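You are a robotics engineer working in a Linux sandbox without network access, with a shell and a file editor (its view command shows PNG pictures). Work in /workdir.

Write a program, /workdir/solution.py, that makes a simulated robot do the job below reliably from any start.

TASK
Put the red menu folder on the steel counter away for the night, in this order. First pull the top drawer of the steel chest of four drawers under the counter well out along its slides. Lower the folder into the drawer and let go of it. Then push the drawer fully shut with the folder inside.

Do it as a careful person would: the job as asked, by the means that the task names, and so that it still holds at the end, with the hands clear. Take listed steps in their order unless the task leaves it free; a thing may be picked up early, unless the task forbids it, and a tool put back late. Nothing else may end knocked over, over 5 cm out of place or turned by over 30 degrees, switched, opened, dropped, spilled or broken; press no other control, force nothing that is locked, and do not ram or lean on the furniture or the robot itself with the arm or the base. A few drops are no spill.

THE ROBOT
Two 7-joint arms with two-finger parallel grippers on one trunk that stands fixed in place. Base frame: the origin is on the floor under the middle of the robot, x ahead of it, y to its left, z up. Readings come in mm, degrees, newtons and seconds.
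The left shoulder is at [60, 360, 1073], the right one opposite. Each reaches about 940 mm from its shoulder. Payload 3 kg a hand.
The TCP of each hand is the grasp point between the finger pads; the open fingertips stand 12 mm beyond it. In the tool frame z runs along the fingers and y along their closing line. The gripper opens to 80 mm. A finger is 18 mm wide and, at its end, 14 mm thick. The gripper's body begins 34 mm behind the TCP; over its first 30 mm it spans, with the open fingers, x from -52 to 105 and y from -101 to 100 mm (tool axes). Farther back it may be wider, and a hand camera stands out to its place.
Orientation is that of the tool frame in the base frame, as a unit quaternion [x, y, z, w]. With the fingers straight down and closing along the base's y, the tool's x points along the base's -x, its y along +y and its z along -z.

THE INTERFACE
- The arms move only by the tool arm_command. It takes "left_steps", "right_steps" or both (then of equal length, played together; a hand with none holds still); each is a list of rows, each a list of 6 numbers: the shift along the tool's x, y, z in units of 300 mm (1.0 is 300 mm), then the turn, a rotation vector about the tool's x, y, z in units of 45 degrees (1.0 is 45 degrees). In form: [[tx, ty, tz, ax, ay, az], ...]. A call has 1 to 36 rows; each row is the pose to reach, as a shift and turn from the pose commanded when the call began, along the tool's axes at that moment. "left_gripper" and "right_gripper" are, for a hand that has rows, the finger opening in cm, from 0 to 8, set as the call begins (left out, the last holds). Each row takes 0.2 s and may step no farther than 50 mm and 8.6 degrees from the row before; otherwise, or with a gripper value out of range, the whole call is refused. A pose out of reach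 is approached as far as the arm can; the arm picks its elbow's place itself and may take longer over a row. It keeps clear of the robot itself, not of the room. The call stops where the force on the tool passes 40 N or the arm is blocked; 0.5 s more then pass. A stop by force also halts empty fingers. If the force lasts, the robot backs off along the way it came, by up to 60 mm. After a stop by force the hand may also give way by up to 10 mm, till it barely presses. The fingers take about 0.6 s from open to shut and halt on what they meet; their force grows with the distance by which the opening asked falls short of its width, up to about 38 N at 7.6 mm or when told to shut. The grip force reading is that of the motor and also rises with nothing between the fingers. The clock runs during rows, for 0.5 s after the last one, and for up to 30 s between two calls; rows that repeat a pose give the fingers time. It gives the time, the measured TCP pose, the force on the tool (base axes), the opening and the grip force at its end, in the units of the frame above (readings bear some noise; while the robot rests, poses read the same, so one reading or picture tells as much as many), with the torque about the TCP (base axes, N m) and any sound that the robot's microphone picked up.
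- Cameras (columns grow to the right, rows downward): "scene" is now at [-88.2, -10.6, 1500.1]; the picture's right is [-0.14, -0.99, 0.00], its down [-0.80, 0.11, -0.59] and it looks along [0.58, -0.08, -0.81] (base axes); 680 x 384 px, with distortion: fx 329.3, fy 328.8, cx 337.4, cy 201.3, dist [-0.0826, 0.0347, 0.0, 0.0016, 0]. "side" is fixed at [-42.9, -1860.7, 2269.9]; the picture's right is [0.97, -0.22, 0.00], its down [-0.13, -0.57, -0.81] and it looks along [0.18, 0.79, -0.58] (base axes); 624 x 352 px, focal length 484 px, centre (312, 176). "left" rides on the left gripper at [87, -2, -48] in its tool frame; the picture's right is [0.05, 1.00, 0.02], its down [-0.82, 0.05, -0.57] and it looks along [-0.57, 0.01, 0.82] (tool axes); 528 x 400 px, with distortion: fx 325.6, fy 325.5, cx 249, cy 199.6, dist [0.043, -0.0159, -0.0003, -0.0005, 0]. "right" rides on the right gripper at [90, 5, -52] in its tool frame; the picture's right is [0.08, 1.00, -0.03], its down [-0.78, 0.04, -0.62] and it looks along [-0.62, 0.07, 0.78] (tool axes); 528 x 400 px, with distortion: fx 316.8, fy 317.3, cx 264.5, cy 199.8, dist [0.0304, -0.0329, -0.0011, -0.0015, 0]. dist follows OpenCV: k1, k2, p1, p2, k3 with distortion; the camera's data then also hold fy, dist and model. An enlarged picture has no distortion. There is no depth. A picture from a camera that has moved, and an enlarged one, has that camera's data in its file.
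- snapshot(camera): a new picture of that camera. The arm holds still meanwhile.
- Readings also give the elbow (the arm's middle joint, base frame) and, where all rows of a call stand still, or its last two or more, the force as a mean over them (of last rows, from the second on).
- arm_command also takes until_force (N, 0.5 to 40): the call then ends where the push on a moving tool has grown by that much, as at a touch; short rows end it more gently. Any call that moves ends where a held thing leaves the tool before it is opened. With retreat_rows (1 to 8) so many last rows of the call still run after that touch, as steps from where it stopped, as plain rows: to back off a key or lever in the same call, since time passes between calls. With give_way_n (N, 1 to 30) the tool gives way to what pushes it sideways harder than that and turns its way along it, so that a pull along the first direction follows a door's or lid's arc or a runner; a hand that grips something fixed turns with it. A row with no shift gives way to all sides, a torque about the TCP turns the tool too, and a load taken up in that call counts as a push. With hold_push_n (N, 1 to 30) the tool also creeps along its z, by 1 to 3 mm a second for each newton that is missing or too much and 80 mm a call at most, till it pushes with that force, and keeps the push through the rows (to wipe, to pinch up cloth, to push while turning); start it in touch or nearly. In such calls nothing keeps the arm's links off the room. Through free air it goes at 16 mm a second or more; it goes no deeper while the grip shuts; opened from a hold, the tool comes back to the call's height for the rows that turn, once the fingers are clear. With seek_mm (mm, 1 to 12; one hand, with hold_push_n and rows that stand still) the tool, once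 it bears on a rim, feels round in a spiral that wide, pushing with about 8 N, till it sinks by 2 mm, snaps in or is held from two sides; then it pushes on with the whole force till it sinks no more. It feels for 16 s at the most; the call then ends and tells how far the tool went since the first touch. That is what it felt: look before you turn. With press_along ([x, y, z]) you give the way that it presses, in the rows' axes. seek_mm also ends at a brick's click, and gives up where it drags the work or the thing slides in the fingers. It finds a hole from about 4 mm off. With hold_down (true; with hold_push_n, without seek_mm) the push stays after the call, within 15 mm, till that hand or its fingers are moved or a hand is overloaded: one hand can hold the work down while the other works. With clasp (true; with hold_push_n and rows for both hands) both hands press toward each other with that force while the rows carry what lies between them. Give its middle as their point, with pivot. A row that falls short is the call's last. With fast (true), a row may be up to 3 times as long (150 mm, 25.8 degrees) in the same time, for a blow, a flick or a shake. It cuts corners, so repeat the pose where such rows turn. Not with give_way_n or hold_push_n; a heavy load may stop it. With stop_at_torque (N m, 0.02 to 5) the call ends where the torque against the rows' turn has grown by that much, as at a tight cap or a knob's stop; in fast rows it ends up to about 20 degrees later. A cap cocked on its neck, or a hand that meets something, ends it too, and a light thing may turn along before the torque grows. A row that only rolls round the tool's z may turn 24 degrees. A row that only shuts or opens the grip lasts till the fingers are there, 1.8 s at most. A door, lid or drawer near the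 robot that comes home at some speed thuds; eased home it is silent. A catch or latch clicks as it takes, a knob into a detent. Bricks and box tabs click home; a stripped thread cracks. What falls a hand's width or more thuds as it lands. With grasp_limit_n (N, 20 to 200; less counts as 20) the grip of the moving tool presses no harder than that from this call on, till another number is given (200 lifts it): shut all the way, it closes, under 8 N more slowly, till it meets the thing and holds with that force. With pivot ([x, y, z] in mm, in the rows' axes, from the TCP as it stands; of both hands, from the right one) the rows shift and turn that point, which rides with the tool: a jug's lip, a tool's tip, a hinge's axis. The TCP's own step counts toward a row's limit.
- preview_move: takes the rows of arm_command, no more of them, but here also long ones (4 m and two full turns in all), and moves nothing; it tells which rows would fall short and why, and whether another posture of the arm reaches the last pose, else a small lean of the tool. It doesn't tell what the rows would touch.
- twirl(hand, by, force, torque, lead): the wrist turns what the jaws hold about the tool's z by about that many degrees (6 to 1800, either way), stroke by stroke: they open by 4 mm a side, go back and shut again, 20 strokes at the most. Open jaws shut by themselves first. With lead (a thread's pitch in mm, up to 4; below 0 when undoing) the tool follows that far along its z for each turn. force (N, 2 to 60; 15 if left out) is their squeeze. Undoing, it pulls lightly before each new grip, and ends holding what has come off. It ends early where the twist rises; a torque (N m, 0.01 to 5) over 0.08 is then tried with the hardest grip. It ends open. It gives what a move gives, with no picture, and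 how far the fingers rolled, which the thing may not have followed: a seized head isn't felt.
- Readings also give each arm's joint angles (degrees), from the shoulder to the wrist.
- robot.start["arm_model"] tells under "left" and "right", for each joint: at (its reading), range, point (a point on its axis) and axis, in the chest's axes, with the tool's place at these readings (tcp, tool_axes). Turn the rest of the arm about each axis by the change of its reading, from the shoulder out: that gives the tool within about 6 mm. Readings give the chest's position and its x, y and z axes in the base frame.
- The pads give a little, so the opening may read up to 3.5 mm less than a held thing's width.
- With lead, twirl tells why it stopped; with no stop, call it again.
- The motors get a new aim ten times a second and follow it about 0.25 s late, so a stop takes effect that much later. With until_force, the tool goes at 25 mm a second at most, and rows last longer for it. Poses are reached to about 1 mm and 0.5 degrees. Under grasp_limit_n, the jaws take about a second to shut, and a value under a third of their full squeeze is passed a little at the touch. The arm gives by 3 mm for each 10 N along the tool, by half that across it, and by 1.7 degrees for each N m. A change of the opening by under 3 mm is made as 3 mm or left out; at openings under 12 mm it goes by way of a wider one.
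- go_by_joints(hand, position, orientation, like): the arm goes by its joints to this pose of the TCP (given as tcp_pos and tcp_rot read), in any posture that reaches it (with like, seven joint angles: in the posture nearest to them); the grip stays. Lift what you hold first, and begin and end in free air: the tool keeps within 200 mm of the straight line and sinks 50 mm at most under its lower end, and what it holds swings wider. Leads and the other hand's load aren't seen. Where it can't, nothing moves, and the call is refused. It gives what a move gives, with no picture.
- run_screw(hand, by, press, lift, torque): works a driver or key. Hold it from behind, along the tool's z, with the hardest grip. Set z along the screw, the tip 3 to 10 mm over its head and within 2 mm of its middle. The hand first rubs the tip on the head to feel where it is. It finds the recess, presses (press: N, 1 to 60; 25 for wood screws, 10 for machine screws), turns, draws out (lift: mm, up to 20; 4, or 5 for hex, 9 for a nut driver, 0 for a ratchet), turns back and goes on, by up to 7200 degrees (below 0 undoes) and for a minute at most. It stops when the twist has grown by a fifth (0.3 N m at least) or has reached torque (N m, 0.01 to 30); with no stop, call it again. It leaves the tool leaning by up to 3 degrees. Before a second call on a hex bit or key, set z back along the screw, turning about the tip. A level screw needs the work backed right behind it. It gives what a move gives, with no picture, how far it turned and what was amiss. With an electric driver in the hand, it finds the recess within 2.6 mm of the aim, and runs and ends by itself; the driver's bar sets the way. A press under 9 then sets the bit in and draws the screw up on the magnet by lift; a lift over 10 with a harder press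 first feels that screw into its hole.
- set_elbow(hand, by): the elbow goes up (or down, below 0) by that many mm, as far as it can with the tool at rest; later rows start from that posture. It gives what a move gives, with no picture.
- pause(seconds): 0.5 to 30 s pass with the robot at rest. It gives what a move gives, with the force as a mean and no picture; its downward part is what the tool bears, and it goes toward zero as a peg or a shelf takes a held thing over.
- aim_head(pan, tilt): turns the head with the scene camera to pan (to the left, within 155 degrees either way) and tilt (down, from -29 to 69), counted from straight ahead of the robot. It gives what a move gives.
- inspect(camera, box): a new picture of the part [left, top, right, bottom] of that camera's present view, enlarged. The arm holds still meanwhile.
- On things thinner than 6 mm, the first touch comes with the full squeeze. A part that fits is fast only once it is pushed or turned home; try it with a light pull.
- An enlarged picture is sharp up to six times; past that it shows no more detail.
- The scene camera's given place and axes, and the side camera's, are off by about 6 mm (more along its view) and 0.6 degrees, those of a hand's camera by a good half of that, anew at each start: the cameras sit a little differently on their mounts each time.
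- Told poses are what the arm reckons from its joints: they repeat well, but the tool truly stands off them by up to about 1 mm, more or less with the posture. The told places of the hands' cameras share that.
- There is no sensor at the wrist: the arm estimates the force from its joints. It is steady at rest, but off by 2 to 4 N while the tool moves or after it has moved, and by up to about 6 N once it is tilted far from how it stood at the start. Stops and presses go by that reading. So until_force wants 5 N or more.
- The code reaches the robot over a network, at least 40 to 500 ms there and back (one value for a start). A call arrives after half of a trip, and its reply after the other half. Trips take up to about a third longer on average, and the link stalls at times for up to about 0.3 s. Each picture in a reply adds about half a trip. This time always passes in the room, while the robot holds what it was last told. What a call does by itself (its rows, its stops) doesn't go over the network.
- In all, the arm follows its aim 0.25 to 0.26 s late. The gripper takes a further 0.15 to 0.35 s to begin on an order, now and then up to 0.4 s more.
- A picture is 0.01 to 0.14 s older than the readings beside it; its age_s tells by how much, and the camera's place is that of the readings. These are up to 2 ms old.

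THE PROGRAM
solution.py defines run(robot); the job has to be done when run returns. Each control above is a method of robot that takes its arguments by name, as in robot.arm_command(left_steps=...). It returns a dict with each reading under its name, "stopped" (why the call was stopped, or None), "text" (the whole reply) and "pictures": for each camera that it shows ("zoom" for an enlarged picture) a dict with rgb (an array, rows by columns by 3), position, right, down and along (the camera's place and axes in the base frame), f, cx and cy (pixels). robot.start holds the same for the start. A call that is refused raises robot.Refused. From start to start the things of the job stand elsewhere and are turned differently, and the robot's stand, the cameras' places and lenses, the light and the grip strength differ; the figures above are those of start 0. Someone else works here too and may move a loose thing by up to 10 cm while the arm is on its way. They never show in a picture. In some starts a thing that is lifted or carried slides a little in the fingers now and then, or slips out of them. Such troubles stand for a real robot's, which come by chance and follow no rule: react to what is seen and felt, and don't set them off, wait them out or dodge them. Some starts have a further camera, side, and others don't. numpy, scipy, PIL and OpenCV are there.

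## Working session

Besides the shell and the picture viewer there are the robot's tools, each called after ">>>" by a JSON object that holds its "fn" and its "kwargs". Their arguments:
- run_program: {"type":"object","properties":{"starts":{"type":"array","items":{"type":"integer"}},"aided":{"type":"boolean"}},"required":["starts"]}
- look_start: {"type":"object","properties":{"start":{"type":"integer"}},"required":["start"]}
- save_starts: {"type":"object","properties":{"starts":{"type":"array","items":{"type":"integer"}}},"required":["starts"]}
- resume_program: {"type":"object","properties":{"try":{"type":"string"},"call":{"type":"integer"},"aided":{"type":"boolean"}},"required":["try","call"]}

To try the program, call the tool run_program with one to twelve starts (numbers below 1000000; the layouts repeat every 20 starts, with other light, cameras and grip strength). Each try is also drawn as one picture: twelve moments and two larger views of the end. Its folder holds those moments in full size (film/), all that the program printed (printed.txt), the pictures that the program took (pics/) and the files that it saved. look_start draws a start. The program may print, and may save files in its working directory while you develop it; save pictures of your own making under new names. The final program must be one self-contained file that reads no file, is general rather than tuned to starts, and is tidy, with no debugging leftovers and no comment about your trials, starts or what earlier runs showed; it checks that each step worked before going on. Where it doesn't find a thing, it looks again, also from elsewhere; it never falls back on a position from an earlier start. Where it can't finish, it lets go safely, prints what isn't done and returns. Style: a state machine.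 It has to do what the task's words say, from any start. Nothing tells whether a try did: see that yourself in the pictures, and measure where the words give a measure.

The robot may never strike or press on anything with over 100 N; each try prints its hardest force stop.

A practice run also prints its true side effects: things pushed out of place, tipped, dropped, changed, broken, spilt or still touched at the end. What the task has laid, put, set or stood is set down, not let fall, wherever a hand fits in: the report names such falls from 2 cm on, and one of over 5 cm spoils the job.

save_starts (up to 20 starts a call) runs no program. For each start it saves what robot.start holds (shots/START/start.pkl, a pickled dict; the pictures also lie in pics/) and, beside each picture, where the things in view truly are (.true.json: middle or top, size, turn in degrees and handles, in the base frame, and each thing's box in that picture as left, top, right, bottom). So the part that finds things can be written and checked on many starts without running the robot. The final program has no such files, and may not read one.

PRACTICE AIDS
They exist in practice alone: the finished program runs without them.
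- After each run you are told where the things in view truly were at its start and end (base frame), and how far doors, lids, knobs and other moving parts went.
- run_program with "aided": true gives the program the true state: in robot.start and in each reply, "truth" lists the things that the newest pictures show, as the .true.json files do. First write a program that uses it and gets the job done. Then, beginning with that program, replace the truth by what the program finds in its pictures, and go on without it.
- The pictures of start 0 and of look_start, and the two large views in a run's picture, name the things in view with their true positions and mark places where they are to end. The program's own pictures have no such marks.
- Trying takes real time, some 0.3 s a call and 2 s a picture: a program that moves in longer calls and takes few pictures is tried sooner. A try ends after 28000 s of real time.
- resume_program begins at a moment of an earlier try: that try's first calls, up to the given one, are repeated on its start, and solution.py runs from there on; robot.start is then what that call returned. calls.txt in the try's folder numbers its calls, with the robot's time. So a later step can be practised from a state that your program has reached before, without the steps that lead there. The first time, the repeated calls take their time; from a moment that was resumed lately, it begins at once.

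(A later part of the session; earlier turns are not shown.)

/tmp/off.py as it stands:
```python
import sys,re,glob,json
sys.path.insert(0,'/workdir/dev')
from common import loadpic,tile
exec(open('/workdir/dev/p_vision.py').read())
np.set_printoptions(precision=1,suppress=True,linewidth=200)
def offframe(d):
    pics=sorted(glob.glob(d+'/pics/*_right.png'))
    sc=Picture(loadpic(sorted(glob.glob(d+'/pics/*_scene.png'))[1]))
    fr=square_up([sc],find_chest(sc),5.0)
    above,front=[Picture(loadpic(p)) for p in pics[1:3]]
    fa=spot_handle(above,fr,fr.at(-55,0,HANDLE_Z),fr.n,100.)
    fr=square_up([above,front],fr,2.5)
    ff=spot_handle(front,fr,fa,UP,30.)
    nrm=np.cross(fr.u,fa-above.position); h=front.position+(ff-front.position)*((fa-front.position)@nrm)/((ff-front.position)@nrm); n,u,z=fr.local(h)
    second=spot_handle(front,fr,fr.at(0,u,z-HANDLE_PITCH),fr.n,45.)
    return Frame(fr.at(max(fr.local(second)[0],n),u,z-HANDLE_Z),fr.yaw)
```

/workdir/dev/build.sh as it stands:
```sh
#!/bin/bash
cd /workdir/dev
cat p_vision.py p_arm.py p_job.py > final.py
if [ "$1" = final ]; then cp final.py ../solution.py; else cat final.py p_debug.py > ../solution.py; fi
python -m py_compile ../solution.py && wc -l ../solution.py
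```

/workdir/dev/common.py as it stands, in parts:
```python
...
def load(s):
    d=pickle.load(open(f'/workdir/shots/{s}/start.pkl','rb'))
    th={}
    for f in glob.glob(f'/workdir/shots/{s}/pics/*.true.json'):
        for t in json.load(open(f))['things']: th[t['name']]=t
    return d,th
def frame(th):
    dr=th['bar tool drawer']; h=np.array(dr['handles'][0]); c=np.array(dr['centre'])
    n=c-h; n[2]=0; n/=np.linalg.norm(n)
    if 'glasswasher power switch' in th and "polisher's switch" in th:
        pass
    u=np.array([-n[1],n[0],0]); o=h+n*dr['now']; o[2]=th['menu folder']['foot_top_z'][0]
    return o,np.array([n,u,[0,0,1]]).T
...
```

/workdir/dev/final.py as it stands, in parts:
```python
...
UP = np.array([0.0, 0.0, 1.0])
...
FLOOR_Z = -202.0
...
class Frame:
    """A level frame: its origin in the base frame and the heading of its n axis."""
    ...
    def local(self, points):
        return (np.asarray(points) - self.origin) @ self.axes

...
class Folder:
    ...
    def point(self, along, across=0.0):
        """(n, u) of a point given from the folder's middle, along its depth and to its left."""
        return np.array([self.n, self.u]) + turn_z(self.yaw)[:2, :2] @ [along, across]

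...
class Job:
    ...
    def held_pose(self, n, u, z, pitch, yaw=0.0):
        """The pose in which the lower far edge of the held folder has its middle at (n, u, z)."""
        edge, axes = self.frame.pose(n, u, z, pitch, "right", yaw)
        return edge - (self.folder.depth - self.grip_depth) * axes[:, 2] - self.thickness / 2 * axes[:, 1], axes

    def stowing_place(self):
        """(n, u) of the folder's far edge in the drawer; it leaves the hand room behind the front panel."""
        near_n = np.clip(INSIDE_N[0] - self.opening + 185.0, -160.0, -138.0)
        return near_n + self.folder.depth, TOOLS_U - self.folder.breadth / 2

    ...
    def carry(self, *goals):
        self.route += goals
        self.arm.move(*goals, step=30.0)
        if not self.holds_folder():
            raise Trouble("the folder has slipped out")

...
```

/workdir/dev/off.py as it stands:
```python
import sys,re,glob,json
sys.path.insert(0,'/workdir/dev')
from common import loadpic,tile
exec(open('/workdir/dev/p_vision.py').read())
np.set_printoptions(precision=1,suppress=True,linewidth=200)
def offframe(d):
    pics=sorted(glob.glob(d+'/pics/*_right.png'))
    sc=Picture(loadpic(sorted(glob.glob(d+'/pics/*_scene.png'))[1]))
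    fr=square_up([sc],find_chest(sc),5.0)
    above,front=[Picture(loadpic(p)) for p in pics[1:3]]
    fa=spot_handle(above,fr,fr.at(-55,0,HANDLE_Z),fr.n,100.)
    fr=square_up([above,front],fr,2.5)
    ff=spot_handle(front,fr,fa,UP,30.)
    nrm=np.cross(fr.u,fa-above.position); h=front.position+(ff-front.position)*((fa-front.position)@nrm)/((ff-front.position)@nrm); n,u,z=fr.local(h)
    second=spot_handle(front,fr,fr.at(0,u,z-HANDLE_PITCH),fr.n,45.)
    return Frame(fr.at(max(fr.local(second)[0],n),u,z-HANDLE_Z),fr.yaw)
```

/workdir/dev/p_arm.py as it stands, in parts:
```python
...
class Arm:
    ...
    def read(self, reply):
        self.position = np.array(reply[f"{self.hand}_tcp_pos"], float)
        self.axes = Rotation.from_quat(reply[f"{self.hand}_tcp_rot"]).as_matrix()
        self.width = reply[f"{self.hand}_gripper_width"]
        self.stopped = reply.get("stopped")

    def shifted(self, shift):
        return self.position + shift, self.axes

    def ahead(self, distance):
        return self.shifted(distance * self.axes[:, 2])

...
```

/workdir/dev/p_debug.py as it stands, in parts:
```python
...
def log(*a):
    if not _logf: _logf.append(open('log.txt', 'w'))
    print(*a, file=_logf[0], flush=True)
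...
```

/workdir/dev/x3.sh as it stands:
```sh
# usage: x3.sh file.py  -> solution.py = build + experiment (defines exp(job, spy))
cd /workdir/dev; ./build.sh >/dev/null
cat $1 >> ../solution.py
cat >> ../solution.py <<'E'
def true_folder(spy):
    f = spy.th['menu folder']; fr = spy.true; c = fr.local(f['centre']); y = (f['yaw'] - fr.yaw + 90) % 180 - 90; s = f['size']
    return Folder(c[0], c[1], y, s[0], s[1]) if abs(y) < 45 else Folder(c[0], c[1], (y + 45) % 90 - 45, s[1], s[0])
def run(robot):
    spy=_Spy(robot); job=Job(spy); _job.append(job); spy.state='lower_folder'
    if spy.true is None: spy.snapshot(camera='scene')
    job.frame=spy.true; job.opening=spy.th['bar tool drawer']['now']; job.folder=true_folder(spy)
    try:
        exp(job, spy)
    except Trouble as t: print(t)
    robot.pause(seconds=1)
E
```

View /tmp/t.png

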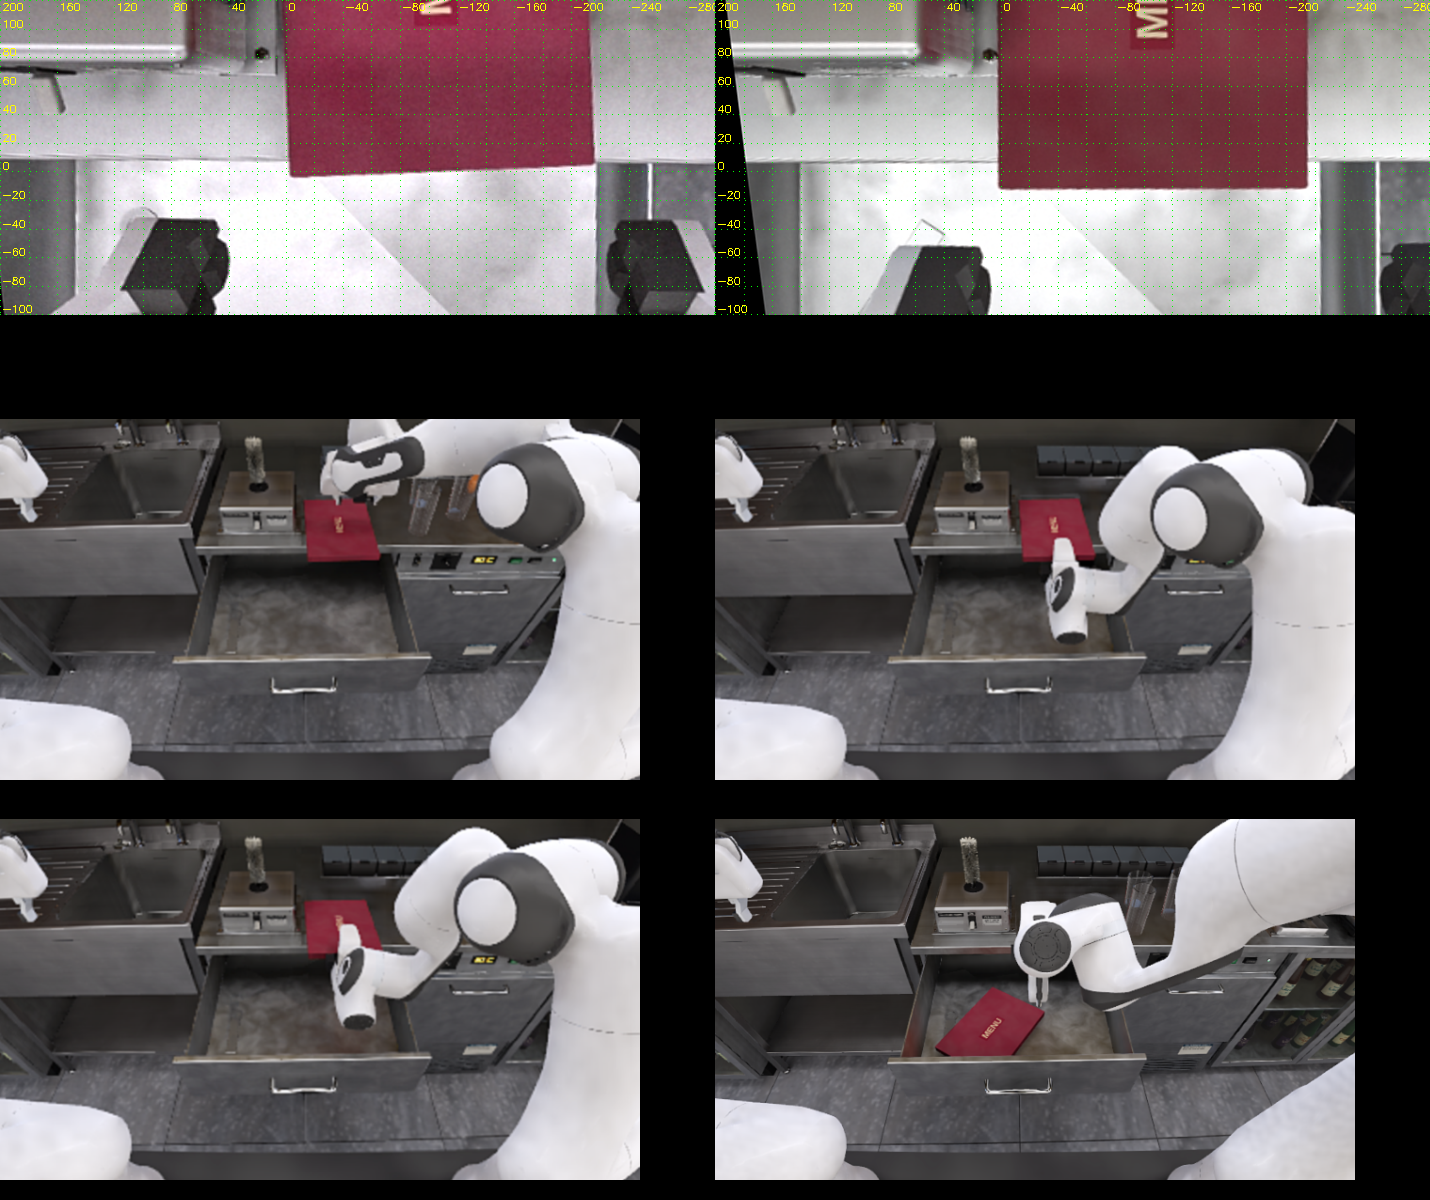

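```bash
cd /workdir/dev; grep -B1 "STATE lower_folder" ../runs/041_start18/log.txt | cut -c1-220; cat > /tmp/e.py <<'E'
def exp(job, spy):
    arm=job.arm; job.thickness=arm.width
    c=(np.array(spy.th['menu folder']['centre'])-arm.position)@arm.axes
    job.grip_depth=job.folder.depth/2-c[2]; log('depth',job.grip_depth)
    job.route=[arm.ahead(0.)]
    folder=job.folder; far_n, far_u = folder.point(folder.depth / 2); _,u=job.stowing_place()
    job.carry(arm.shifted(12*UP),job.held_pose(35,far_u,12,30))
    for L in (-32,-28,-24,-20,-16,-12,-8,-4):
        log('L',L)
        job.carry(job.held_pose(L,u,10,40),job.held_pose(L,u,FLOOR_Z+15,50))
        job.carry(job.held_pose(-45,u,FLOOR_Z+25,50),job.held_pose(-45,u,25,40),job.held_pose(35,far_u,12,30))
E
./x3.sh /tmp/e.py
```

```text
   44 t90 R  3 [ -35.7 -108.2   10.6] pitch 0 F [0.6 4.5 4.3] w 21.6 g 33.0 q [  30   34    1  126 -148   74   79] {'right_gripper': 0.0}   | in tool [ -0.   0. 116.] tilt 0 foot 0 D399.3
STATE lower_folder
```

>>> {"fn": "resume_program", "kwargs": {"try": "041_start18", "call": 44, "aided": true}}

```text
start 18: the program ran to its end; ended at 130 s after 15 calls; force stops 1, the hardest at 50 N; side effects: menu folder tipped; menu folder is still touched; picture: runs/043_start18/film.png
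truly, at the start (base frame, mm): bar tool drawer middle [913.0, 4.0, 702.0], slid to 0.0 (shut 0.0, open 484.0); menu folder middle [842.0, -96.0, 868.0], turned 1.0 degrees; polisher's switch middle [734.0, 131.0, 901.0], turned to -0.0 degrees (shut 0.0, open 50.0); polishing brush middle [860.0, 133.0, 1032.0], turned to 0.0 degrees (shut 0.0, open 360.0); highball glass middle [796.0, -410.0, 930.0], turned -168.0 degrees; glasswasher power switch middle [731.0, -377.0, 765.0], turned to 50.0 degrees (shut 0.0, open 50.0); beer glass middle [779.0, -527.0, 933.0], turned 101.0 degrees; glasswasher programme dial middle [738.0, -477.0, 758.0], turned to -0.0 degrees (shut 0.0, open 90.0)
truly, at the end (base frame, mm): bar tool drawer middle [514.0, -2.0, 702.0], slid to 399.3 (shut 0.0, open 484.0); menu folder middle [572.0, -40.0, 939.0], turned 1.0 degrees; bar tool drawer top [627.0, 0.0, 655.0], turned -89.0 degrees; polisher's switch middle [734.0, 131.0, 901.0], turned to -0.0 degrees (shut 0.0, open 50.0); bottle opener middle [503.0, 163.0, 656.0], turned -68.0 degrees; polishing brush middle [860.0, 133.0, 1032.0], turned to 0.0 degrees (shut 0.0, open 360.0)
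truly, parts that move: bar tool drawer slides from 0 (shut) to 484 (open) mm: 0 at the start, 0 to 399.4 on the way, 399.3 at the end; polisher's switch turns from 0 (shut) to 50 (open) degrees: -0 at the start, -0 to -0 on the way, -0 at the end; polishing brush turns from 0 (shut) to 360 (open) degrees: 0 at the start, 0 to 0 on the way, 0 at the end; glasswasher power switch turns from 0 (shut) to 50 (open) degrees: 50 at the start, 50 to 50 on the way, 50 at the end; glasswasher programme dial turns from 0 (shut) to 90 (open) degrees: -0 at the start, -0 to -0 on the way, -0 at the end; coaster drawer slides from 0 (shut) to 484 (open) mm: 0 at the start, 0 to 0 on the way, 0 at the end; cloth drawer slides from 0 (shut) to 484 (open) mm: 0 at the start, 0 to 0 on the way, 0 at the end; lid of the olive well turns from 0 (shut) to 95 (open) degrees: -0 at the start, -0 to -0 on the way, -0 at the end
the right hand was stopped: stopped in row 6 (right hand): the force on the tool passed its limit at 50 N (the readings are from after the stop); the commanded pose is now the measured one
```

```bash
cd /workdir/runs; d=$(ls -d 0* | tail -1); echo $d; cut -c1-290 $d/log.txt | sed 's/q \[[^]]*\]//'
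```

```text
043_start18
depth 29.98697267652355
    1 t93 R  8 [-186.3 -108.6  151.7] pitch 31 F [ 0.7  2.4 -3.7] w 21.6 g 33.0     | in tool [ -0.  -0. 116.] tilt 31 foot 8 D399.3
L -32
    2 t95 R  9 [-190.2  -40.    21.3] pitch 49 F [ 0.4  2.4 -1.3] w 21.6 g 32.7     | in tool [ -1.   0. 116.] tilt 49 foot -185 D399.3
    3 t98 R 11 [-187.2 -107.6  152.3] pitch 30 F [-0.8  3.9 -2.1] w 21.6 g 32.9     | in tool [ -1.   0. 116.] tilt 31 foot 9 D399.3
L -28
    4 t101 R  9 [-186.6  -40.8   20.3] pitch 50 F [ 0.3  2.6 -2.4] w 21.6 g 32.8     | in tool [ -1.   0. 115.] tilt 50 foot -187 D399.3
    5 t104 R 11 [-185.8 -108.   152. ] pitch 30 F [ 0.6  3.6 -3. ] w 21.6 g 33.3     | in tool [ -0.   0. 116.] tilt 30 foot 10 D399.3
L -24
    6 t106 R  9 [-183.7  -40.1   21.7] pitch 50 F [ 0.9  1.3 -1.9] w 21.6 g 33.3     | in tool [ -0.   0. 116.] tilt 50 foot -186 D399.3
    7 t109 R 11 [-185.4 -107.6  152. ] pitch 30 F [ 0.5  2.3 -1.6] w 21.6 g 33.3     | in tool [ -1.   0. 116.] tilt 30 foot 10 D399.3
L -20
    8 t112 R  9 [-181.   -39.7   21.2] pitch 50 F [ 0.8  3.1 -1.1] w 21.6 g 33.4     | in tool [ -0.   1. 116.] tilt 50 foot -187 D399.3
    9 t115 R 11 [-185.4 -107.8  152.8] pitch 31 F [ 0.2  3.9 -2.5] w 21.6 g 32.8     | in tool [ -0.   0. 116.] tilt 31 foot 9 D399.3
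L -16
   10 t118 R  9 [-175.4  -40.5   19.6] pitch 50 F [ 0.1  3.  -3. ] w 21.6 g 33.3     | in tool [ -1.   1. 116.] tilt 50 foot -188 D399.3
   11 t121 R 12 [-186.3 -108.4  152.4] pitch 30 F [ 1.2  3.9 -1.3] w 21.6 g 33.5     | in tool [ -1.   1. 116.] tilt 30 foot 10 D399.3
L -12
   12 t123 R  9 [-172.3  -40.    21.6] pitch 49 F [ 0.4  2.2 -0.9] w 21.6 g 33.2     | in tool [ -1.  -0. 116.] tilt 50 foot -186 D399.3
   13 t126 R 12 [-185.8 -107.3  152.2] pitch 31 F [ 0.7  3.5 -1.5] w 21.6 g 33.6     | in tool [ -1.   1. 116.] tilt 31 foot 7 D399.3
L -8
   14 t128 R  9 [-199.9  -37.9  153.5] pitch 41 F [ 0.4  3.7 -1.3] w 21.6 g 33.1   row 6 (right hand): the force on the tool passed its limit at 50 N (the re  | in tool [ -0.  -0. 112.] tilt 41 foot -24 D399.3
```

```bash
cd /workdir/dev; ./build.sh
```

```text
972 ../solution.py
```

>>> {"fn": "run_program", "kwargs": {"starts": [100,101,102,103,104,105,106,107,108,109,110,111]}}

```text
start 100: the program ran to its end; ended at 170 s after 79 calls; force stops 0; side effects: none; picture: runs/044_start100/film.png
truly, at the start (base frame, mm): bar tool drawer middle [827.0, 85.0, 704.0], slid to 26.9 (shut 0.0, open 484.0); menu folder middle [761.0, -19.0, 871.0], turned 5.0 degrees; highball glass middle [736.0, -253.0, 933.0], turned -79.0 degrees; polishing brush middle [792.0, 213.0, 1034.0], turned to 0.0 degrees (shut 0.0, open 360.0); polisher's switch middle [667.0, 203.0, 903.0], turned to -0.0 degrees (shut 0.0, open 50.0); tumbler middle [820.0, -296.0, 913.0], turned 130.0 degrees; beer glass middle [762.0, -413.0, 935.0], turned 77.0 degrees; glasswasher power switch middle [698.0, -304.0, 767.0], turned to 50.0 degrees (shut 0.0, open 50.0); glasswasher programme dial middle [711.0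, -404.0, 760.0], turned to -0.0 degrees (shut 0.0, open 90.0)
truly, at the end (base frame, mm): bar tool drawer middle [854.0, 87.0, 704.0], slid to -0.0 (shut 0.0, open 484.0); menu folder middle [1048.0, 69.0, 668.0], turned 5.0 degrees
truly, parts that move: bar tool drawer slides from 0 (shut) to 484 (open) mm: 26.9 at the start, 0 to 397.7 on the way, -0 at the end; polishing brush turns from 0 (shut) to 360 (open) degrees: 0 at the start, 0 to 0 on the way, 0 at the end; polisher's switch turns from 0 (shut) to 50 (open) degrees: -0 at the start, -0 to -0 on the way, -0 at the end; glasswasher power switch turns from 0 (shut) to 50 (open) degrees: 50 at the start, 50 to 50 on the way, 50 at the end; glasswasher programme dial turns from 0 (shut) to 90 (open) degrees: -0 at the start, -0 to -0 on the way, -0 at the end; coaster drawer slides from 0 (shut) to 484 (open) mm: 0 at the start, 0 to 0 on the way, 0 at the end; lid of the olive well turns from 0 (shut) to 95 (open) degrees: -0 at the start, -0 to -0 on the way, -0 at the end; lid of the cherry well turns from 0 (shut) to 95 (open) degrees: -0 at the start, -0 to -0 on the way, -0 at the end

start 101: the program ran to its end; ended at 161 s after 79 calls; force stops 0; side effects: none; picture: runs/044_start101/film.png
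truly, at the start (base frame, mm): bar tool drawer middle [961.0, 168.0, 713.0], slid to 0.0 (shut 0.0, open 484.0); menu folder middle [870.0, 60.0, 879.0], turned 4.0 degrees; highball glass middle [863.0, -174.0, 941.0], turned -129.0 degrees; polisher's switch middle [775.0, 284.0, 911.0], turned to -0.0 degrees (shut 0.0, open 50.0); beer glass middle [858.0, -372.0, 944.0], turned 118.0 degrees; glasswasher power switch middle [804.0, -223.0, 776.0], turned to 50.0 degrees (shut 0.0, open 50.0); polishing brush middle [900.0, 294.0, 1043.0], turned to 0.0 degrees (shut 0.0, open 360.0); tumbler middle [931.0, -275.0, 921.0], turned 115.0 degrees; glasswasher programme dial middle [817.0, -322.0, 769.0], turned to -0.0 degrees (shut 0.0, open 90.0)
truly, at the end (base frame, mm): bar tool drawer middle [961.0, 168.0, 713.0], slid to -0.0 (shut 0.0, open 484.0); menu folder middle [1127.0, 136.0, 676.0], turned 5.0 degrees
truly, parts that move: bar tool drawer slides from 0 (shut) to 484 (open) mm: 0 at the start, 0 to 400.1 on the way, -0 at the end; polisher's switch turns from 0 (shut) to 50 (open) degrees: -0 at the start, -0 to -0 on the way, -0 at the end; glasswasher power switch turns from 0 (shut) to 50 (open) degrees: 50 at the start, 50 to 50 on the way, 50 at the end; polishing brush turns from 0 (shut) to 360 (open) degrees: 0 at the start, 0 to 0 on the way, 0 at the end; glasswasher programme dial turns from 0 (shut) to 90 (open) degrees: -0 at the start, -0 to -0 on the way, -0 at the end; coaster drawer slides from 0 (shut) to 484 (open) mm: 0 at the start, 0 to 0 on the way, 0 at the end; cloth drawer slides from 0 (shut) to 484 (open) mm: 0 at the start, 0 to 0 on the way, 0 at the end; lid of the olive well turns from 0 (shut) to 95 (open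) degrees: -0 at the start, -0 to -0 on the way, -0 at the end

start 102: the program ran to its end; ended at 159 s after 79 calls; force stops 0; side effects: none; picture: runs/044_start102/film.png
truly, at the start (base frame, mm): bar tool drawer middle [886.0, -46.0, 708.0], slid to 0.0 (shut 0.0, open 484.0); menu folder middle [859.0, -192.0, 874.0], turned -18.0 degrees; polisher's switch middle [707.0, 80.0, 906.0], turned to -0.0 degrees (shut 0.0, open 50.0); polishing brush middle [832.0, 83.0, 1037.0], turned to 0.0 degrees (shut 0.0, open 360.0); highball glass middle [842.0, -451.0, 936.0], turned -147.0 degrees; beer glass middle [746.0, -599.0, 939.0], turned 152.0 degrees; glasswasher power switch middle [708.0, -428.0, 771.0], turned to 50.0 degrees (shut 0.0, open 50.0); tumbler middle [895.0, -556.0, 916.0], turned -177.0 degrees; glasswasher programme dial middle [715.0, -528.0, 764.0], turned to -0.0 degrees (shut 0.0, open 90.0)
truly, at the end (base frame, mm): bar tool drawer middle [886.0, -46.0, 708.0], slid to -0.0 (shut 0.0, open 484.0); menu folder middle [1057.0, -92.0, 671.0], turned 2.0 degrees
truly, parts that move: bar tool drawer slides from 0 (shut) to 484 (open) mm: 0 at the start, 0 to 397.5 on the way, -0 at the end; polisher's switch turns from 0 (shut) to 50 (open) degrees: -0 at the start, -0 to -0 on the way, -0 at the end; polishing brush turns from 0 (shut) to 360 (open) degrees: 0 at the start, 0 to 0 on the way, 0 at the end; glasswasher power switch turns from 0 (shut) to 50 (open) degrees: 50 at the start, 50 to 50 on the way, 50 at the end; glasswasher programme dial turns from 0 (shut) to 90 (open) degrees: -0 at the start, -0 to -0 on the way, -0 at the end; coaster drawer slides from 0 (shut) to 484 (open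) mm: 0 at the start, 0 to 0 on the way, 0 at the end; cloth drawer slides from 0 (shut) to 484 (open) mm: 0 at the start, 0 to 0 on the way, 0 at the end; lid of the olive well turns from 0 (shut) to 95 (open) degrees: -0 at the start, -0 to -0 on the way, -0 at the end

start 103: the program ran to its end; ended at 190 s after 80 calls; force stops 0; side effects: none; picture: runs/044_start103/film.png
truly, at the start (base frame, mm): bar tool drawer middle [854.0, 28.0, 704.0], slid to 31.9 (shut 0.0, open 484.0); menu folder middle [921.0, -130.0, 870.0], turned 109.0 degrees; polisher's switch middle [695.0, 140.0, 903.0], turned to -0.0 degrees (shut 0.0, open 50.0); polishing brush middle [820.0, 155.0, 1034.0], turned to 0.0 degrees (shut 0.0, open 360.0); highball glass middle [768.0, -338.0, 932.0], turned -65.0 degrees; glasswasher power switch middle [743.0, -365.0, 767.0], turned to 50.0 degrees (shut 0.0, open 50.0)
truly, at the end (base frame, mm): bar tool drawer middle [886.0, 31.0, 704.0], slid to -0.0 (shut 0.0, open 484.0); menu folder middle [1019.0, -38.0, 668.0], turned 97.0 degrees
truly, parts that move: bar tool drawer slides from 0 (shut) to 484 (open) mm: 31.9 at the start, -0 to 402.3 on the way, -0 at the end; polisher's switch turns from 0 (shut) to 50 (open) degrees: -0 at the start, -0 to -0 on the way, -0 at the end; polishing brush turns from 0 (shut) to 360 (open) degrees: 0 at the start, 0 to 0 on the way, 0 at the end; glasswasher power switch turns from 0 (shut) to 50 (open) degrees: 50 at the start, 50 to 50 on the way, 50 at the end; coaster drawer slides from 0 (shut) to 484 (open) mm: 0 at the start, 0 to 0 on the way, 0 at the end; lid of the olive well turns from 0 (shut) to 95 (open) degrees: -0 at the start, -0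 to -0 on the way, -0 at the end; lid of the cherry well turns from 0 (shut) to 95 (open) degrees: -0 at the start, -0 to -0 on the way, -0 at the end; lid of the onion well turns from 0 (shut) to 95 (open) degrees: -0 at the start, -0 to -0 on the way, -0 at the end

start 104: the program ran to its end; ended at 159 s after 79 calls; force stops 0; side effects: none; picture: runs/044_start104/film.png
truly, at the start (base frame, mm): bar tool drawer middle [803.0, 2.0, 694.0], slid to 77.2 (shut 0.0, open 484.0); menu folder middle [791.0, -109.0, 861.0], turned 3.0 degrees; polisher's switch middle [696.0, 126.0, 893.0], turned to -0.0 degrees (shut 0.0, open 50.0); polishing brush middle [821.0, 133.0, 1024.0], turned to 0.0 degrees (shut 0.0, open 360.0); highball glass middle [777.0, -321.0, 923.0], turned -105.0 degrees
truly, at the end (base frame, mm): bar tool drawer middle [880.0, 7.0, 694.0], slid to -0.0 (shut 0.0, open 484.0); menu folder middle [1052.0, -33.0, 658.0], turned 3.0 degrees
truly, parts that move: bar tool drawer slides from 0 (shut) to 484 (open) mm: 77.2 at the start, 0 to 403.4 on the way, -0 at the end; polisher's switch turns from 0 (shut) to 50 (open) degrees: -0 at the start, -0 to -0 on the way, -0 at the end; polishing brush turns from 0 (shut) to 360 (open) degrees: 0 at the start, 0 to 0 on the way, 0 at the end; glasswasher power switch turns from 0 (shut) to 50 (open) degrees: 50 at the start, 50 to 50 on the way, 50 at the end; coaster drawer slides from 0 (shut) to 484 (open) mm: 0 at the start, 0 to 0 on the way, 0 at the end; lid of the olive well turns from 0 (shut) to 95 (open) degrees: -0 at the start, -0 to -0 on the way, -0 at the end; lid of the cherry well turns from 0 (shut) to 95 (open) degrees: -0 at the start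, -0 to -0 on the way, -0 at the end; glasswasher programme dial turns from 0 (shut) to 90 (open) degrees: -0 at the start, -0 to -0 on the way, -0 at the end

start 105: the program ran to its end; ended at 154 s after 79 calls; force stops 0; side effects: none; picture: runs/044_start105/film.png
truly, at the start (base frame, mm): bar tool drawer middle [857.0, -130.0, 700.0], slid to 54.3 (shut 0.0, open 484.0); menu folder middle [821.0, -223.0, 866.0], turned -4.0 degrees; polisher's switch middle [745.0, 9.0, 899.0], turned to -0.0 degrees (shut 0.0, open 50.0); polishing brush middle [870.0, -1.0, 1030.0], turned to 0.0 degrees (shut 0.0, open 360.0); highball glass middle [752.0, -516.0, 928.0], turned -148.0 degrees
truly, at the end (base frame, mm): bar tool drawer middle [911.0, -134.0, 700.0], slid to 0.0 (shut 0.0, open 484.0); menu folder middle [1072.0, -188.0, 664.0], turned -5.0 degrees
truly, parts that move: bar tool drawer slides from 0 (shut) to 484 (open) mm: 54.3 at the start, -0 to 395.6 on the way, 0 at the end; polisher's switch turns from 0 (shut) to 50 (open) degrees: -0 at the start, -0 to -0 on the way, -0 at the end; polishing brush turns from 0 (shut) to 360 (open) degrees: 0 at the start, 0 to 0 on the way, 0 at the end; glasswasher power switch turns from 0 (shut) to 50 (open) degrees: 50 at the start, 50 to 50 on the way, 50 at the end; glasswasher programme dial turns from 0 (shut) to 90 (open) degrees: -0 at the start, -0 to -0 on the way, -0 at the end; coaster drawer slides from 0 (shut) to 484 (open) mm: 0 at the start, 0 to 0 on the way, 0 at the end; lid of the olive well turns from 0 (shut) to 95 (open) degrees: -0 at the start, -0 to -0 on the way, -0 at the end; lid of the cherry well turns from 0 (shut) to 95 (open) degrees: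 -0 at the start, -0 to -0 on the way, -0 at the end

start 106: the program ran to its end; ended at 176 s after 79 calls; force stops 0; side effects: none; picture: runs/044_start106/film.png
truly, at the start (base frame, mm): bar tool drawer middle [856.0, -131.0, 714.0], slid to 29.8 (shut 0.0, open 484.0); menu folder middle [848.0, -261.0, 880.0], turned 177.0 degrees; polisher's switch middle [720.0, 11.0, 913.0], turned to -0.0 degrees (shut 0.0, open 50.0); polishing brush middle [845.0, 1.0, 1044.0], turned to 0.0 degrees (shut 0.0, open 360.0); highball glass middle [769.0, -511.0, 942.0], turned -172.0 degrees
truly, at the end (base frame, mm): bar tool drawer middle [886.0, -133.0, 714.0], slid to -0.0 (shut 0.0, open 484.0); menu folder middle [1048.0, -189.0, 678.0], turned 175.0 degrees
truly, parts that move: bar tool drawer slides from 0 (shut) to 484 (open) mm: 29.8 at the start, -0 to 400 on the way, -0 at the end; polisher's switch turns from 0 (shut) to 50 (open) degrees: -0 at the start, -0 to -0 on the way, -0 at the end; polishing brush turns from 0 (shut) to 360 (open) degrees: 0 at the start, 0 to 0 on the way, 0 at the end; glasswasher power switch turns from 0 (shut) to 50 (open) degrees: 50 at the start, 50 to 50 on the way, 50 at the end; glasswasher programme dial turns from 0 (shut) to 90 (open) degrees: -0 at the start, -0 to -0 on the way, -0 at the end; coaster drawer slides from 0 (shut) to 484 (open) mm: 0 at the start, 0 to 0 on the way, 0 at the end; lid of the olive well turns from 0 (shut) to 95 (open) degrees: -0 at the start, -0 to -0 on the way, -0 at the end; lid of the cherry well turns from 0 (shut) to 95 (open) degrees: -0 at the start, -0 to -0 on the way, -0 at the end

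start 107: the program ran to its end; ended at 167 s after 79 calls; force stops 0; side effects: none; picture: runs/044_start107/film.png
truly, at the start (base frame, mm): bar tool drawer middle [840.0, 24.0, 711.0], slid to 96.5 (shut 0.0, open 484.0); menu folder middle [857.0, -83.0, 878.0], turned 4.0 degrees; polisher's switch middle [757.0, 152.0, 910.0], turned to -0.0 degrees (shut 0.0, open 50.0); polishing brush middle [882.0, 154.0, 1041.0], turned to 0.0 degrees (shut 0.0, open 360.0); highball glass middle [797.0, -340.0, 940.0], turned -115.0 degrees; beer glass middle [879.0, -484.0, 942.0], turned 113.0 degrees; glasswasher power switch middle [756.0, -356.0, 774.0], turned to 50.0 degrees (shut 0.0, open 50.0); glasswasher programme dial middle [763.0, -456.0, 767.0], turned to 0.0 degrees (shut 0.0, open 90.0); tumbler middle [945.0, -374.0, 920.0], turned 122.0 degrees
truly, at the end (base frame, mm): bar tool drawer middle [936.0, 25.0, 711.0], slid to -0.0 (shut 0.0, open 484.0); menu folder middle [1067.0, -18.0, 675.0], turned 1.0 degrees
truly, parts that move: bar tool drawer slides from 0 (shut) to 484 (open) mm: 96.5 at the start, -0 to 392.1 on the way, -0 at the end; polisher's switch turns from 0 (shut) to 50 (open) degrees: -0 at the start, -0 to -0 on the way, -0 at the end; polishing brush turns from 0 (shut) to 360 (open) degrees: 0 at the start, 0 to 0 on the way, 0 at the end; glasswasher power switch turns from 0 (shut) to 50 (open) degrees: 50 at the start, 50 to 50 on the way, 50 at the end; glasswasher programme dial turns from 0 (shut) to 90 (open) degrees: 0 at the start, 0 to 0 on the way, 0 at the end; coaster drawer slides from 0 (shut) to 484 (open) mm: 0 at the start, 0 to 0 on the way, 0 at the end; lid of the olive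 well turns from 0 (shut) to 95 (open) degrees: -0 at the start, -0 to -0 on the way, -0 at the end; lid of the cherry well turns from 0 (shut) to 95 (open) degrees: -0 at the start, -0 to -0 on the way, -0 at the end

start 108: the program ran to its end; ended at 182 s after 79 calls; force stops 1, the hardest at 40 N; side effects: none; picture: runs/044_start108/film.png
truly, at the start (base frame, mm): bar tool drawer middle [890.0, 22.0, 699.0], slid to 0.0 (shut 0.0, open 484.0); menu folder middle [793.0, -77.0, 865.0], turned 1.0 degrees; highball glass middle [753.0, -333.0, 927.0], turned -168.0 degrees; polishing brush middle [836.0, 151.0, 1028.0], turned to 0.0 degrees (shut 0.0, open 360.0); polisher's switch middle [711.0, 149.0, 897.0], turned to -0.0 degrees (shut 0.0, open 50.0); tumbler middle [877.0, -339.0, 907.0], turned 128.0 degrees; beer glass middle [729.0, -524.0, 930.0], turned 96.0 degrees; glasswasher power switch middle [710.0, -359.0, 762.0], turned to 50.0 degrees (shut 0.0, open 50.0); glasswasher programme dial middle [717.0, -459.0, 755.0], turned to -0.0 degrees (shut 0.0, open 90.0)
truly, at the end (base frame, mm): bar tool drawer middle [890.0, 22.0, 699.0], slid to 0.0 (shut 0.0, open 484.0); menu folder middle [1056.0, -17.0, 662.0], turned 1.0 degrees
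truly, parts that move: bar tool drawer slides from 0 (shut) to 484 (open) mm: 0 at the start, 0 to 401.2 on the way, 0 at the end; polishing brush turns from 0 (shut) to 360 (open) degrees: 0 at the start, 0 to 0 on the way, 0 at the end; polisher's switch turns from 0 (shut) to 50 (open) degrees: -0 at the start, -0 to -0 on the way, -0 at the end; glasswasher power switch turns from 0 (shut) to 50 (open) degrees: 50 at the start, 50 to 50 on the way, 50 at the end; glasswasher programme dial turns from 0 (shut) to 90 (open) degrees: -0 at the start, -0 to -0 on the way, -0 at the end; coaster drawer slides from 0 (shut) to 484 (open) mm: 0 at the start, 0 to 0 on the way, 0 at the end; cloth drawer slides from 0 (shut) to 484 (open) mm: 0 at the start, 0 to 0 on the way, 0 at the end; lid of the olive well turns from 0 (shut) to 95 (open) degrees: -0 at the start, -0 to -0 on the way, -0 at the end

start 109: the program ran to its end; ended at 155 s after 79 calls; force stops 0; side effects: none; picture: runs/044_start109/film.png
truly, at the start (base frame, mm): bar tool drawer middle [758.0, -123.0, 702.0], slid to 61.3 (shut 0.0, open 484.0); menu folder middle [701.0, -254.0, 869.0], turned 152.0 degrees; highball glass middle [469.0, -293.0, 931.0], turned -130.0 degrees; tumbler middle [547.0, -430.0, 911.0], turned 95.0 degrees; beer glass middle [374.0, -427.0, 933.0], turned 65.0 degrees; glasswasher power switch middle [408.0, -313.0, 765.0], turned to 50.0 degrees (shut 0.0, open 50.0); polisher's switch middle [763.0, 51.0, 901.0], turned to -0.0 degrees (shut 0.0, open 50.0); polishing brush middle [854.0, -35.0, 1032.0], turned to 0.0 degrees (shut 0.0, open 360.0); glasswasher programme dial middle [344.0, -390.0, 758.0], turned to -0.0 degrees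 (shut 0.0, open 90.0); lid of the cherry well middle [823.0, -498.0, 921.0], turned to -0.0 degrees (shut 0.0, open 95.0); lid of the olive well middle [891.0, -425.0, 921.0], turned to -0.0 degrees (shut 0.0, open 95.0); lid of the onion well middle [754.0, -571.0, 921.0], turned to -0.0 degrees (shut 0.0, open 95.0); orange middle [271.0, -538.0, 893.0], turned 93.0 degrees
truly, at the end (base frame, mm): bar tool drawer middle [803.0, -165.0, 702.0], slid to -0.0 (shut 0.0, open 484.0); menu folder middle [835.0, -267.0, 666.0], turned 137.0 degrees; beer glass middle [374.0, -427.0, 933.0], turned 65.0 degrees; highball glass middle [469.0, -293.0, 931.0], turned -130.0 degrees; tumbler middle [547.0, -430.0, 911.0], turned 95.0 degrees; orange middle [271.0, -538.0, 893.0], turned 93.0 degrees; orange middle [348.0, -603.0, 893.0], turned 91.0 degrees; orange middle [406.0, -728.0, 893.0], turned -10.0 degrees
truly, parts that move: bar tool drawer slides from 0 (shut) to 484 (open) mm: 61.3 at the start, 0 to 350.6 on the way, -0 at the end; glasswasher power switch turns from 0 (shut) to 50 (open) degrees: 50 at the start, 50 to 50 on the way, 50 at the end; polisher's switch turns from 0 (shut) to 50 (open) degrees: -0 at the start, -0 to -0 on the way, -0 at the end; polishing brush turns from 0 (shut) to 360 (open) degrees: 0 at the start, 0 to 0 on the way, 0 at the end; glasswasher programme dial turns from 0 (shut) to 90 (open) degrees: -0 at the start, -0 to -0 on the way, -0 at the end; lid of the cherry well turns from 0 (shut) to 95 (open) degrees: -0 at the start, -0 to -0 on the way, -0 at the end; lid of the olive well turns from 0 (shut) to 95 (open) degrees: -0 at the start, -0 to -0 on the way, -0 at the end; lid of the onion well turns from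 0 (shut) to 95 (open) degrees: -0 at the start, -0 to -0 on the way, -0 at the end

start 110: the program ran to its end; ended at 172 s after 79 calls; force stops 0; side effects: none; picture: runs/044_start110/film.png
truly, at the start (base frame, mm): bar tool drawer middle [839.0, -158.0, 709.0], slid to 0.0 (shut 0.0, open 484.0); menu folder middle [721.0, -271.0, 876.0], turned -47.0 degrees; highball glass middle [515.0, -314.0, 938.0], turned 154.0 degrees; beer glass middle [471.0, -515.0, 940.0], turned 142.0 degrees; polishing brush middle [888.0, -27.0, 1039.0], turned to 0.0 degrees (shut 0.0, open 360.0); tumbler middle [603.0, -560.0, 918.0], turned 84.0 degrees; lid of the cherry well middle [865.0, -491.0, 928.0], turned to -0.0 degrees (shut 0.0, open 95.0); glasswasher power switch middle [447.0, -314.0, 772.0], turned to 50.0 degrees (shut 0.0, open 50.0); lid of the olive well middle [932.0, -416.0, 928.0], turned to -0.0 degrees (shut 0.0, open 95.0); lid of the onion well middle [799.0, -565.0, 928.0], turned to -0.0 degrees (shut 0.0, open 95.0); polisher's switch middle [794.0, 57.0, 908.0], turned to -0.0 degrees (shut 0.0, open 50.0); cherry middle [891.0, -504.0, 880.0], turned -60.0 degrees; olive oil bottle middle [1031.0, -331.0, 1216.0], turned 28.0 degrees; lid of the caper berry well middle [732.0, -639.0, 928.0], turned to -0.0 degrees (shut 0.0, open 95.0); olive middle [955.0, -429.0, 880.0], turned -154.0 degrees; garnish caddy middle [770.0, -607.0, 895.0], turned -132.0 degrees
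truly, at the end (base frame, mm): bar tool drawer middle [839.0, -158.0, 709.0], slid to -0.0 (shut 0.0, open 484.0); menu folder middle [929.0, -303.0, 673.0], turned -42.0 degrees; beer glass middle [471.0, -515.0, 940.0], turned 142.0 degrees; highball glass middle [515.0, -314.0, 938.0], turned 154.0 degrees; orange middle [370.0, -578.0, 900.0], turned 99.0 degrees; orange middle [270.0, -544.0, 900.0], turned 3.0 degrees; tumbler middle [603.0, -560.0, 918.0], turned 84.0 degrees
truly, parts that move: bar tool drawer slides from 0 (shut) to 484 (open) mm: 0 at the start, 0 to 397.6 on the way, -0 at the end; polishing brush turns from 0 (shut) to 360 (open) degrees: 0 at the start, 0 to 0 on the way, 0 at the end; lid of the cherry well turns from 0 (shut) to 95 (open) degrees: -0 at the start, -0 to -0 on the way, -0 at the end; glasswasher power switch turns from 0 (shut) to 50 (open) degrees: 50 at the start, 50 to 50 on the way, 50 at the end; lid of the olive well turns from 0 (shut) to 95 (open) degrees: -0 at the start, -0 to -0 on the way, -0 at the end; lid of the onion well turns from 0 (shut) to 95 (open) degrees: -0 at the start, -0 to -0 on the way, -0 at the end; polisher's switch turns from 0 (shut) to 50 (open) degrees: -0 at the start, -0 to -0 on the way, -0 at the end; lid of the caper berry well turns from 0 (shut) to 95 (open) degrees: -0 at the start, -0 to -0 on the way, -0 at the end

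start 111: the program ran to its end; ended at 160 s after 79 calls; force stops 0; side effects: none; picture: runs/044_start111/film.png
truly, at the start (base frame, mm): bar tool drawer middle [880.0, -30.0, 701.0], slid to 35.1 (shut 0.0, open 484.0); menu folder middle [828.0, -183.0, 868.0], turned -6.0 degrees; polishing brush middle [865.0, 100.0, 1031.0], turned to 0.0 degrees (shut 0.0, open 360.0); polisher's switch middle [740.0, 101.0, 900.0], turned to -0.0 degrees (shut 0.0, open 50.0); highball glass middle [792.0, -380.0, 930.0], turned -107.0 degrees; glasswasher power switch middle [725.0, -407.0, 764.0], turned to 50.0 degrees (shut 0.0, open 50.0); beer glass middle [851.0, -598.0, 932.0], turned 107.0 degrees; glasswasher programme dial middle [729.0, -507.0, 757.0], turned to -0.0 degrees (shut 0.0, open 90.0)
truly, at the end (base frame, mm): bar tool drawer middle [915.0, -31.0, 701.0], slid to -0.0 (shut 0.0, open 484.0); menu folder middle [1076.0, -75.0, 665.0], turned 0.0 degrees
truly, parts that move: bar tool drawer slides from 0 (shut) to 484 (open) mm: 35.1 at the start, -0 to 399.2 on the way, -0 at the end; polishing brush turns from 0 (shut) to 360 (open) degrees: 0 at the start, 0 to 0 on the way, 0 at the end; polisher's switch turns from 0 (shut) to 50 (open) degrees: -0 at the start, -0 to -0 on the way, -0 at the end; glasswasher power switch turns from 0 (shut) to 50 (open) degrees: 50 at the start, 50 to 50 on the way, 50 at the end; glasswasher programme dial turns from 0 (shut) to 90 (open) degrees: -0 at the start, -0 to -0 on the way, -0 at the end; coaster drawer slides from 0 (shut) to 484 (open) mm: 0 at the start, 0 to 0 on the way, 0 at the end; lid of the olive well turns from 0 (shut) to 95 (open) degrees: -0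 at the start, -0 to -0 on the way, -0 at the end; lid of the cherry well turns from 0 (shut) to 95 (open) degrees: -0 at the start, -0 to -0 on the way, -0 at the end
```

```bash
cd /workdir/dev; mkdir -p good1 && cp p_vision.py p_arm.py p_job.py final.py good1/; cat > /tmp/a.py <<'E'
exec(open('/tmp/off.py').read())
import common
T={}
for s in range(20):
    th=common.load(s)[1]; o,A=common.frame(th); F=Frame(o,np.degrees(np.arctan2(A[1,0],A[0,0]))); T[s]=F.local(th['menu folder']['centre'])[:2]
out=[]
for f in sorted(glob.glob('/workdir/runs/0[234]*_start*/log.txt')):
    s=int(f.split('start')[1].split('/')[0]); t=open(f).read()
    if 'STATE clear_view' not in t: continue
    m=re.search(r'=> folder \[([^\]]*)\]',t)
    if m: out.append('%s:%.0f'%(f.split('/')[-2].replace('_start','_'),np.linalg.norm(np.array(m.group(1).split(),float)-T[s%20])))
print(' '.join(out))
E
python /tmp/a.py
```

```text
023_0:5 023_10:2 023_2:3 023_23:4 024_1:10 024_2:3 024_23:4 024_29:5 024_4:7 024_6:3 029_10:2 029_2:3 029_20:3 029_29:5 029_40:2 029_43:2 029_49:7 029_6:3 032_15:2 032_17:2 032_2:3 032_23:4 032_3:6 032_9:6 035_22:3 035_35:8 035_40:2 035_42:3 035_43:2 035_6:3 037_15:2 037_2:3 037_23:4 037_3:6 037_35:8 037_43:2 037_49:7 037_9:6 038_10:2 038_11:1 038_12:3 038_35:8 038_49:7 038_5:4 038_7:5 038_8:3 041_1:10 041_12:3 041_13:4 041_14:5 041_16:4 041_17:2 041_18:1 041_19:5 041_4:7 041_8:3 044_100:3 044_101:3 044_102:9 044_103:3 044_104:10 044_105:6 044_106:9 044_107:7 044_108:5 044_109:15 044_110:8 044_111:3
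```

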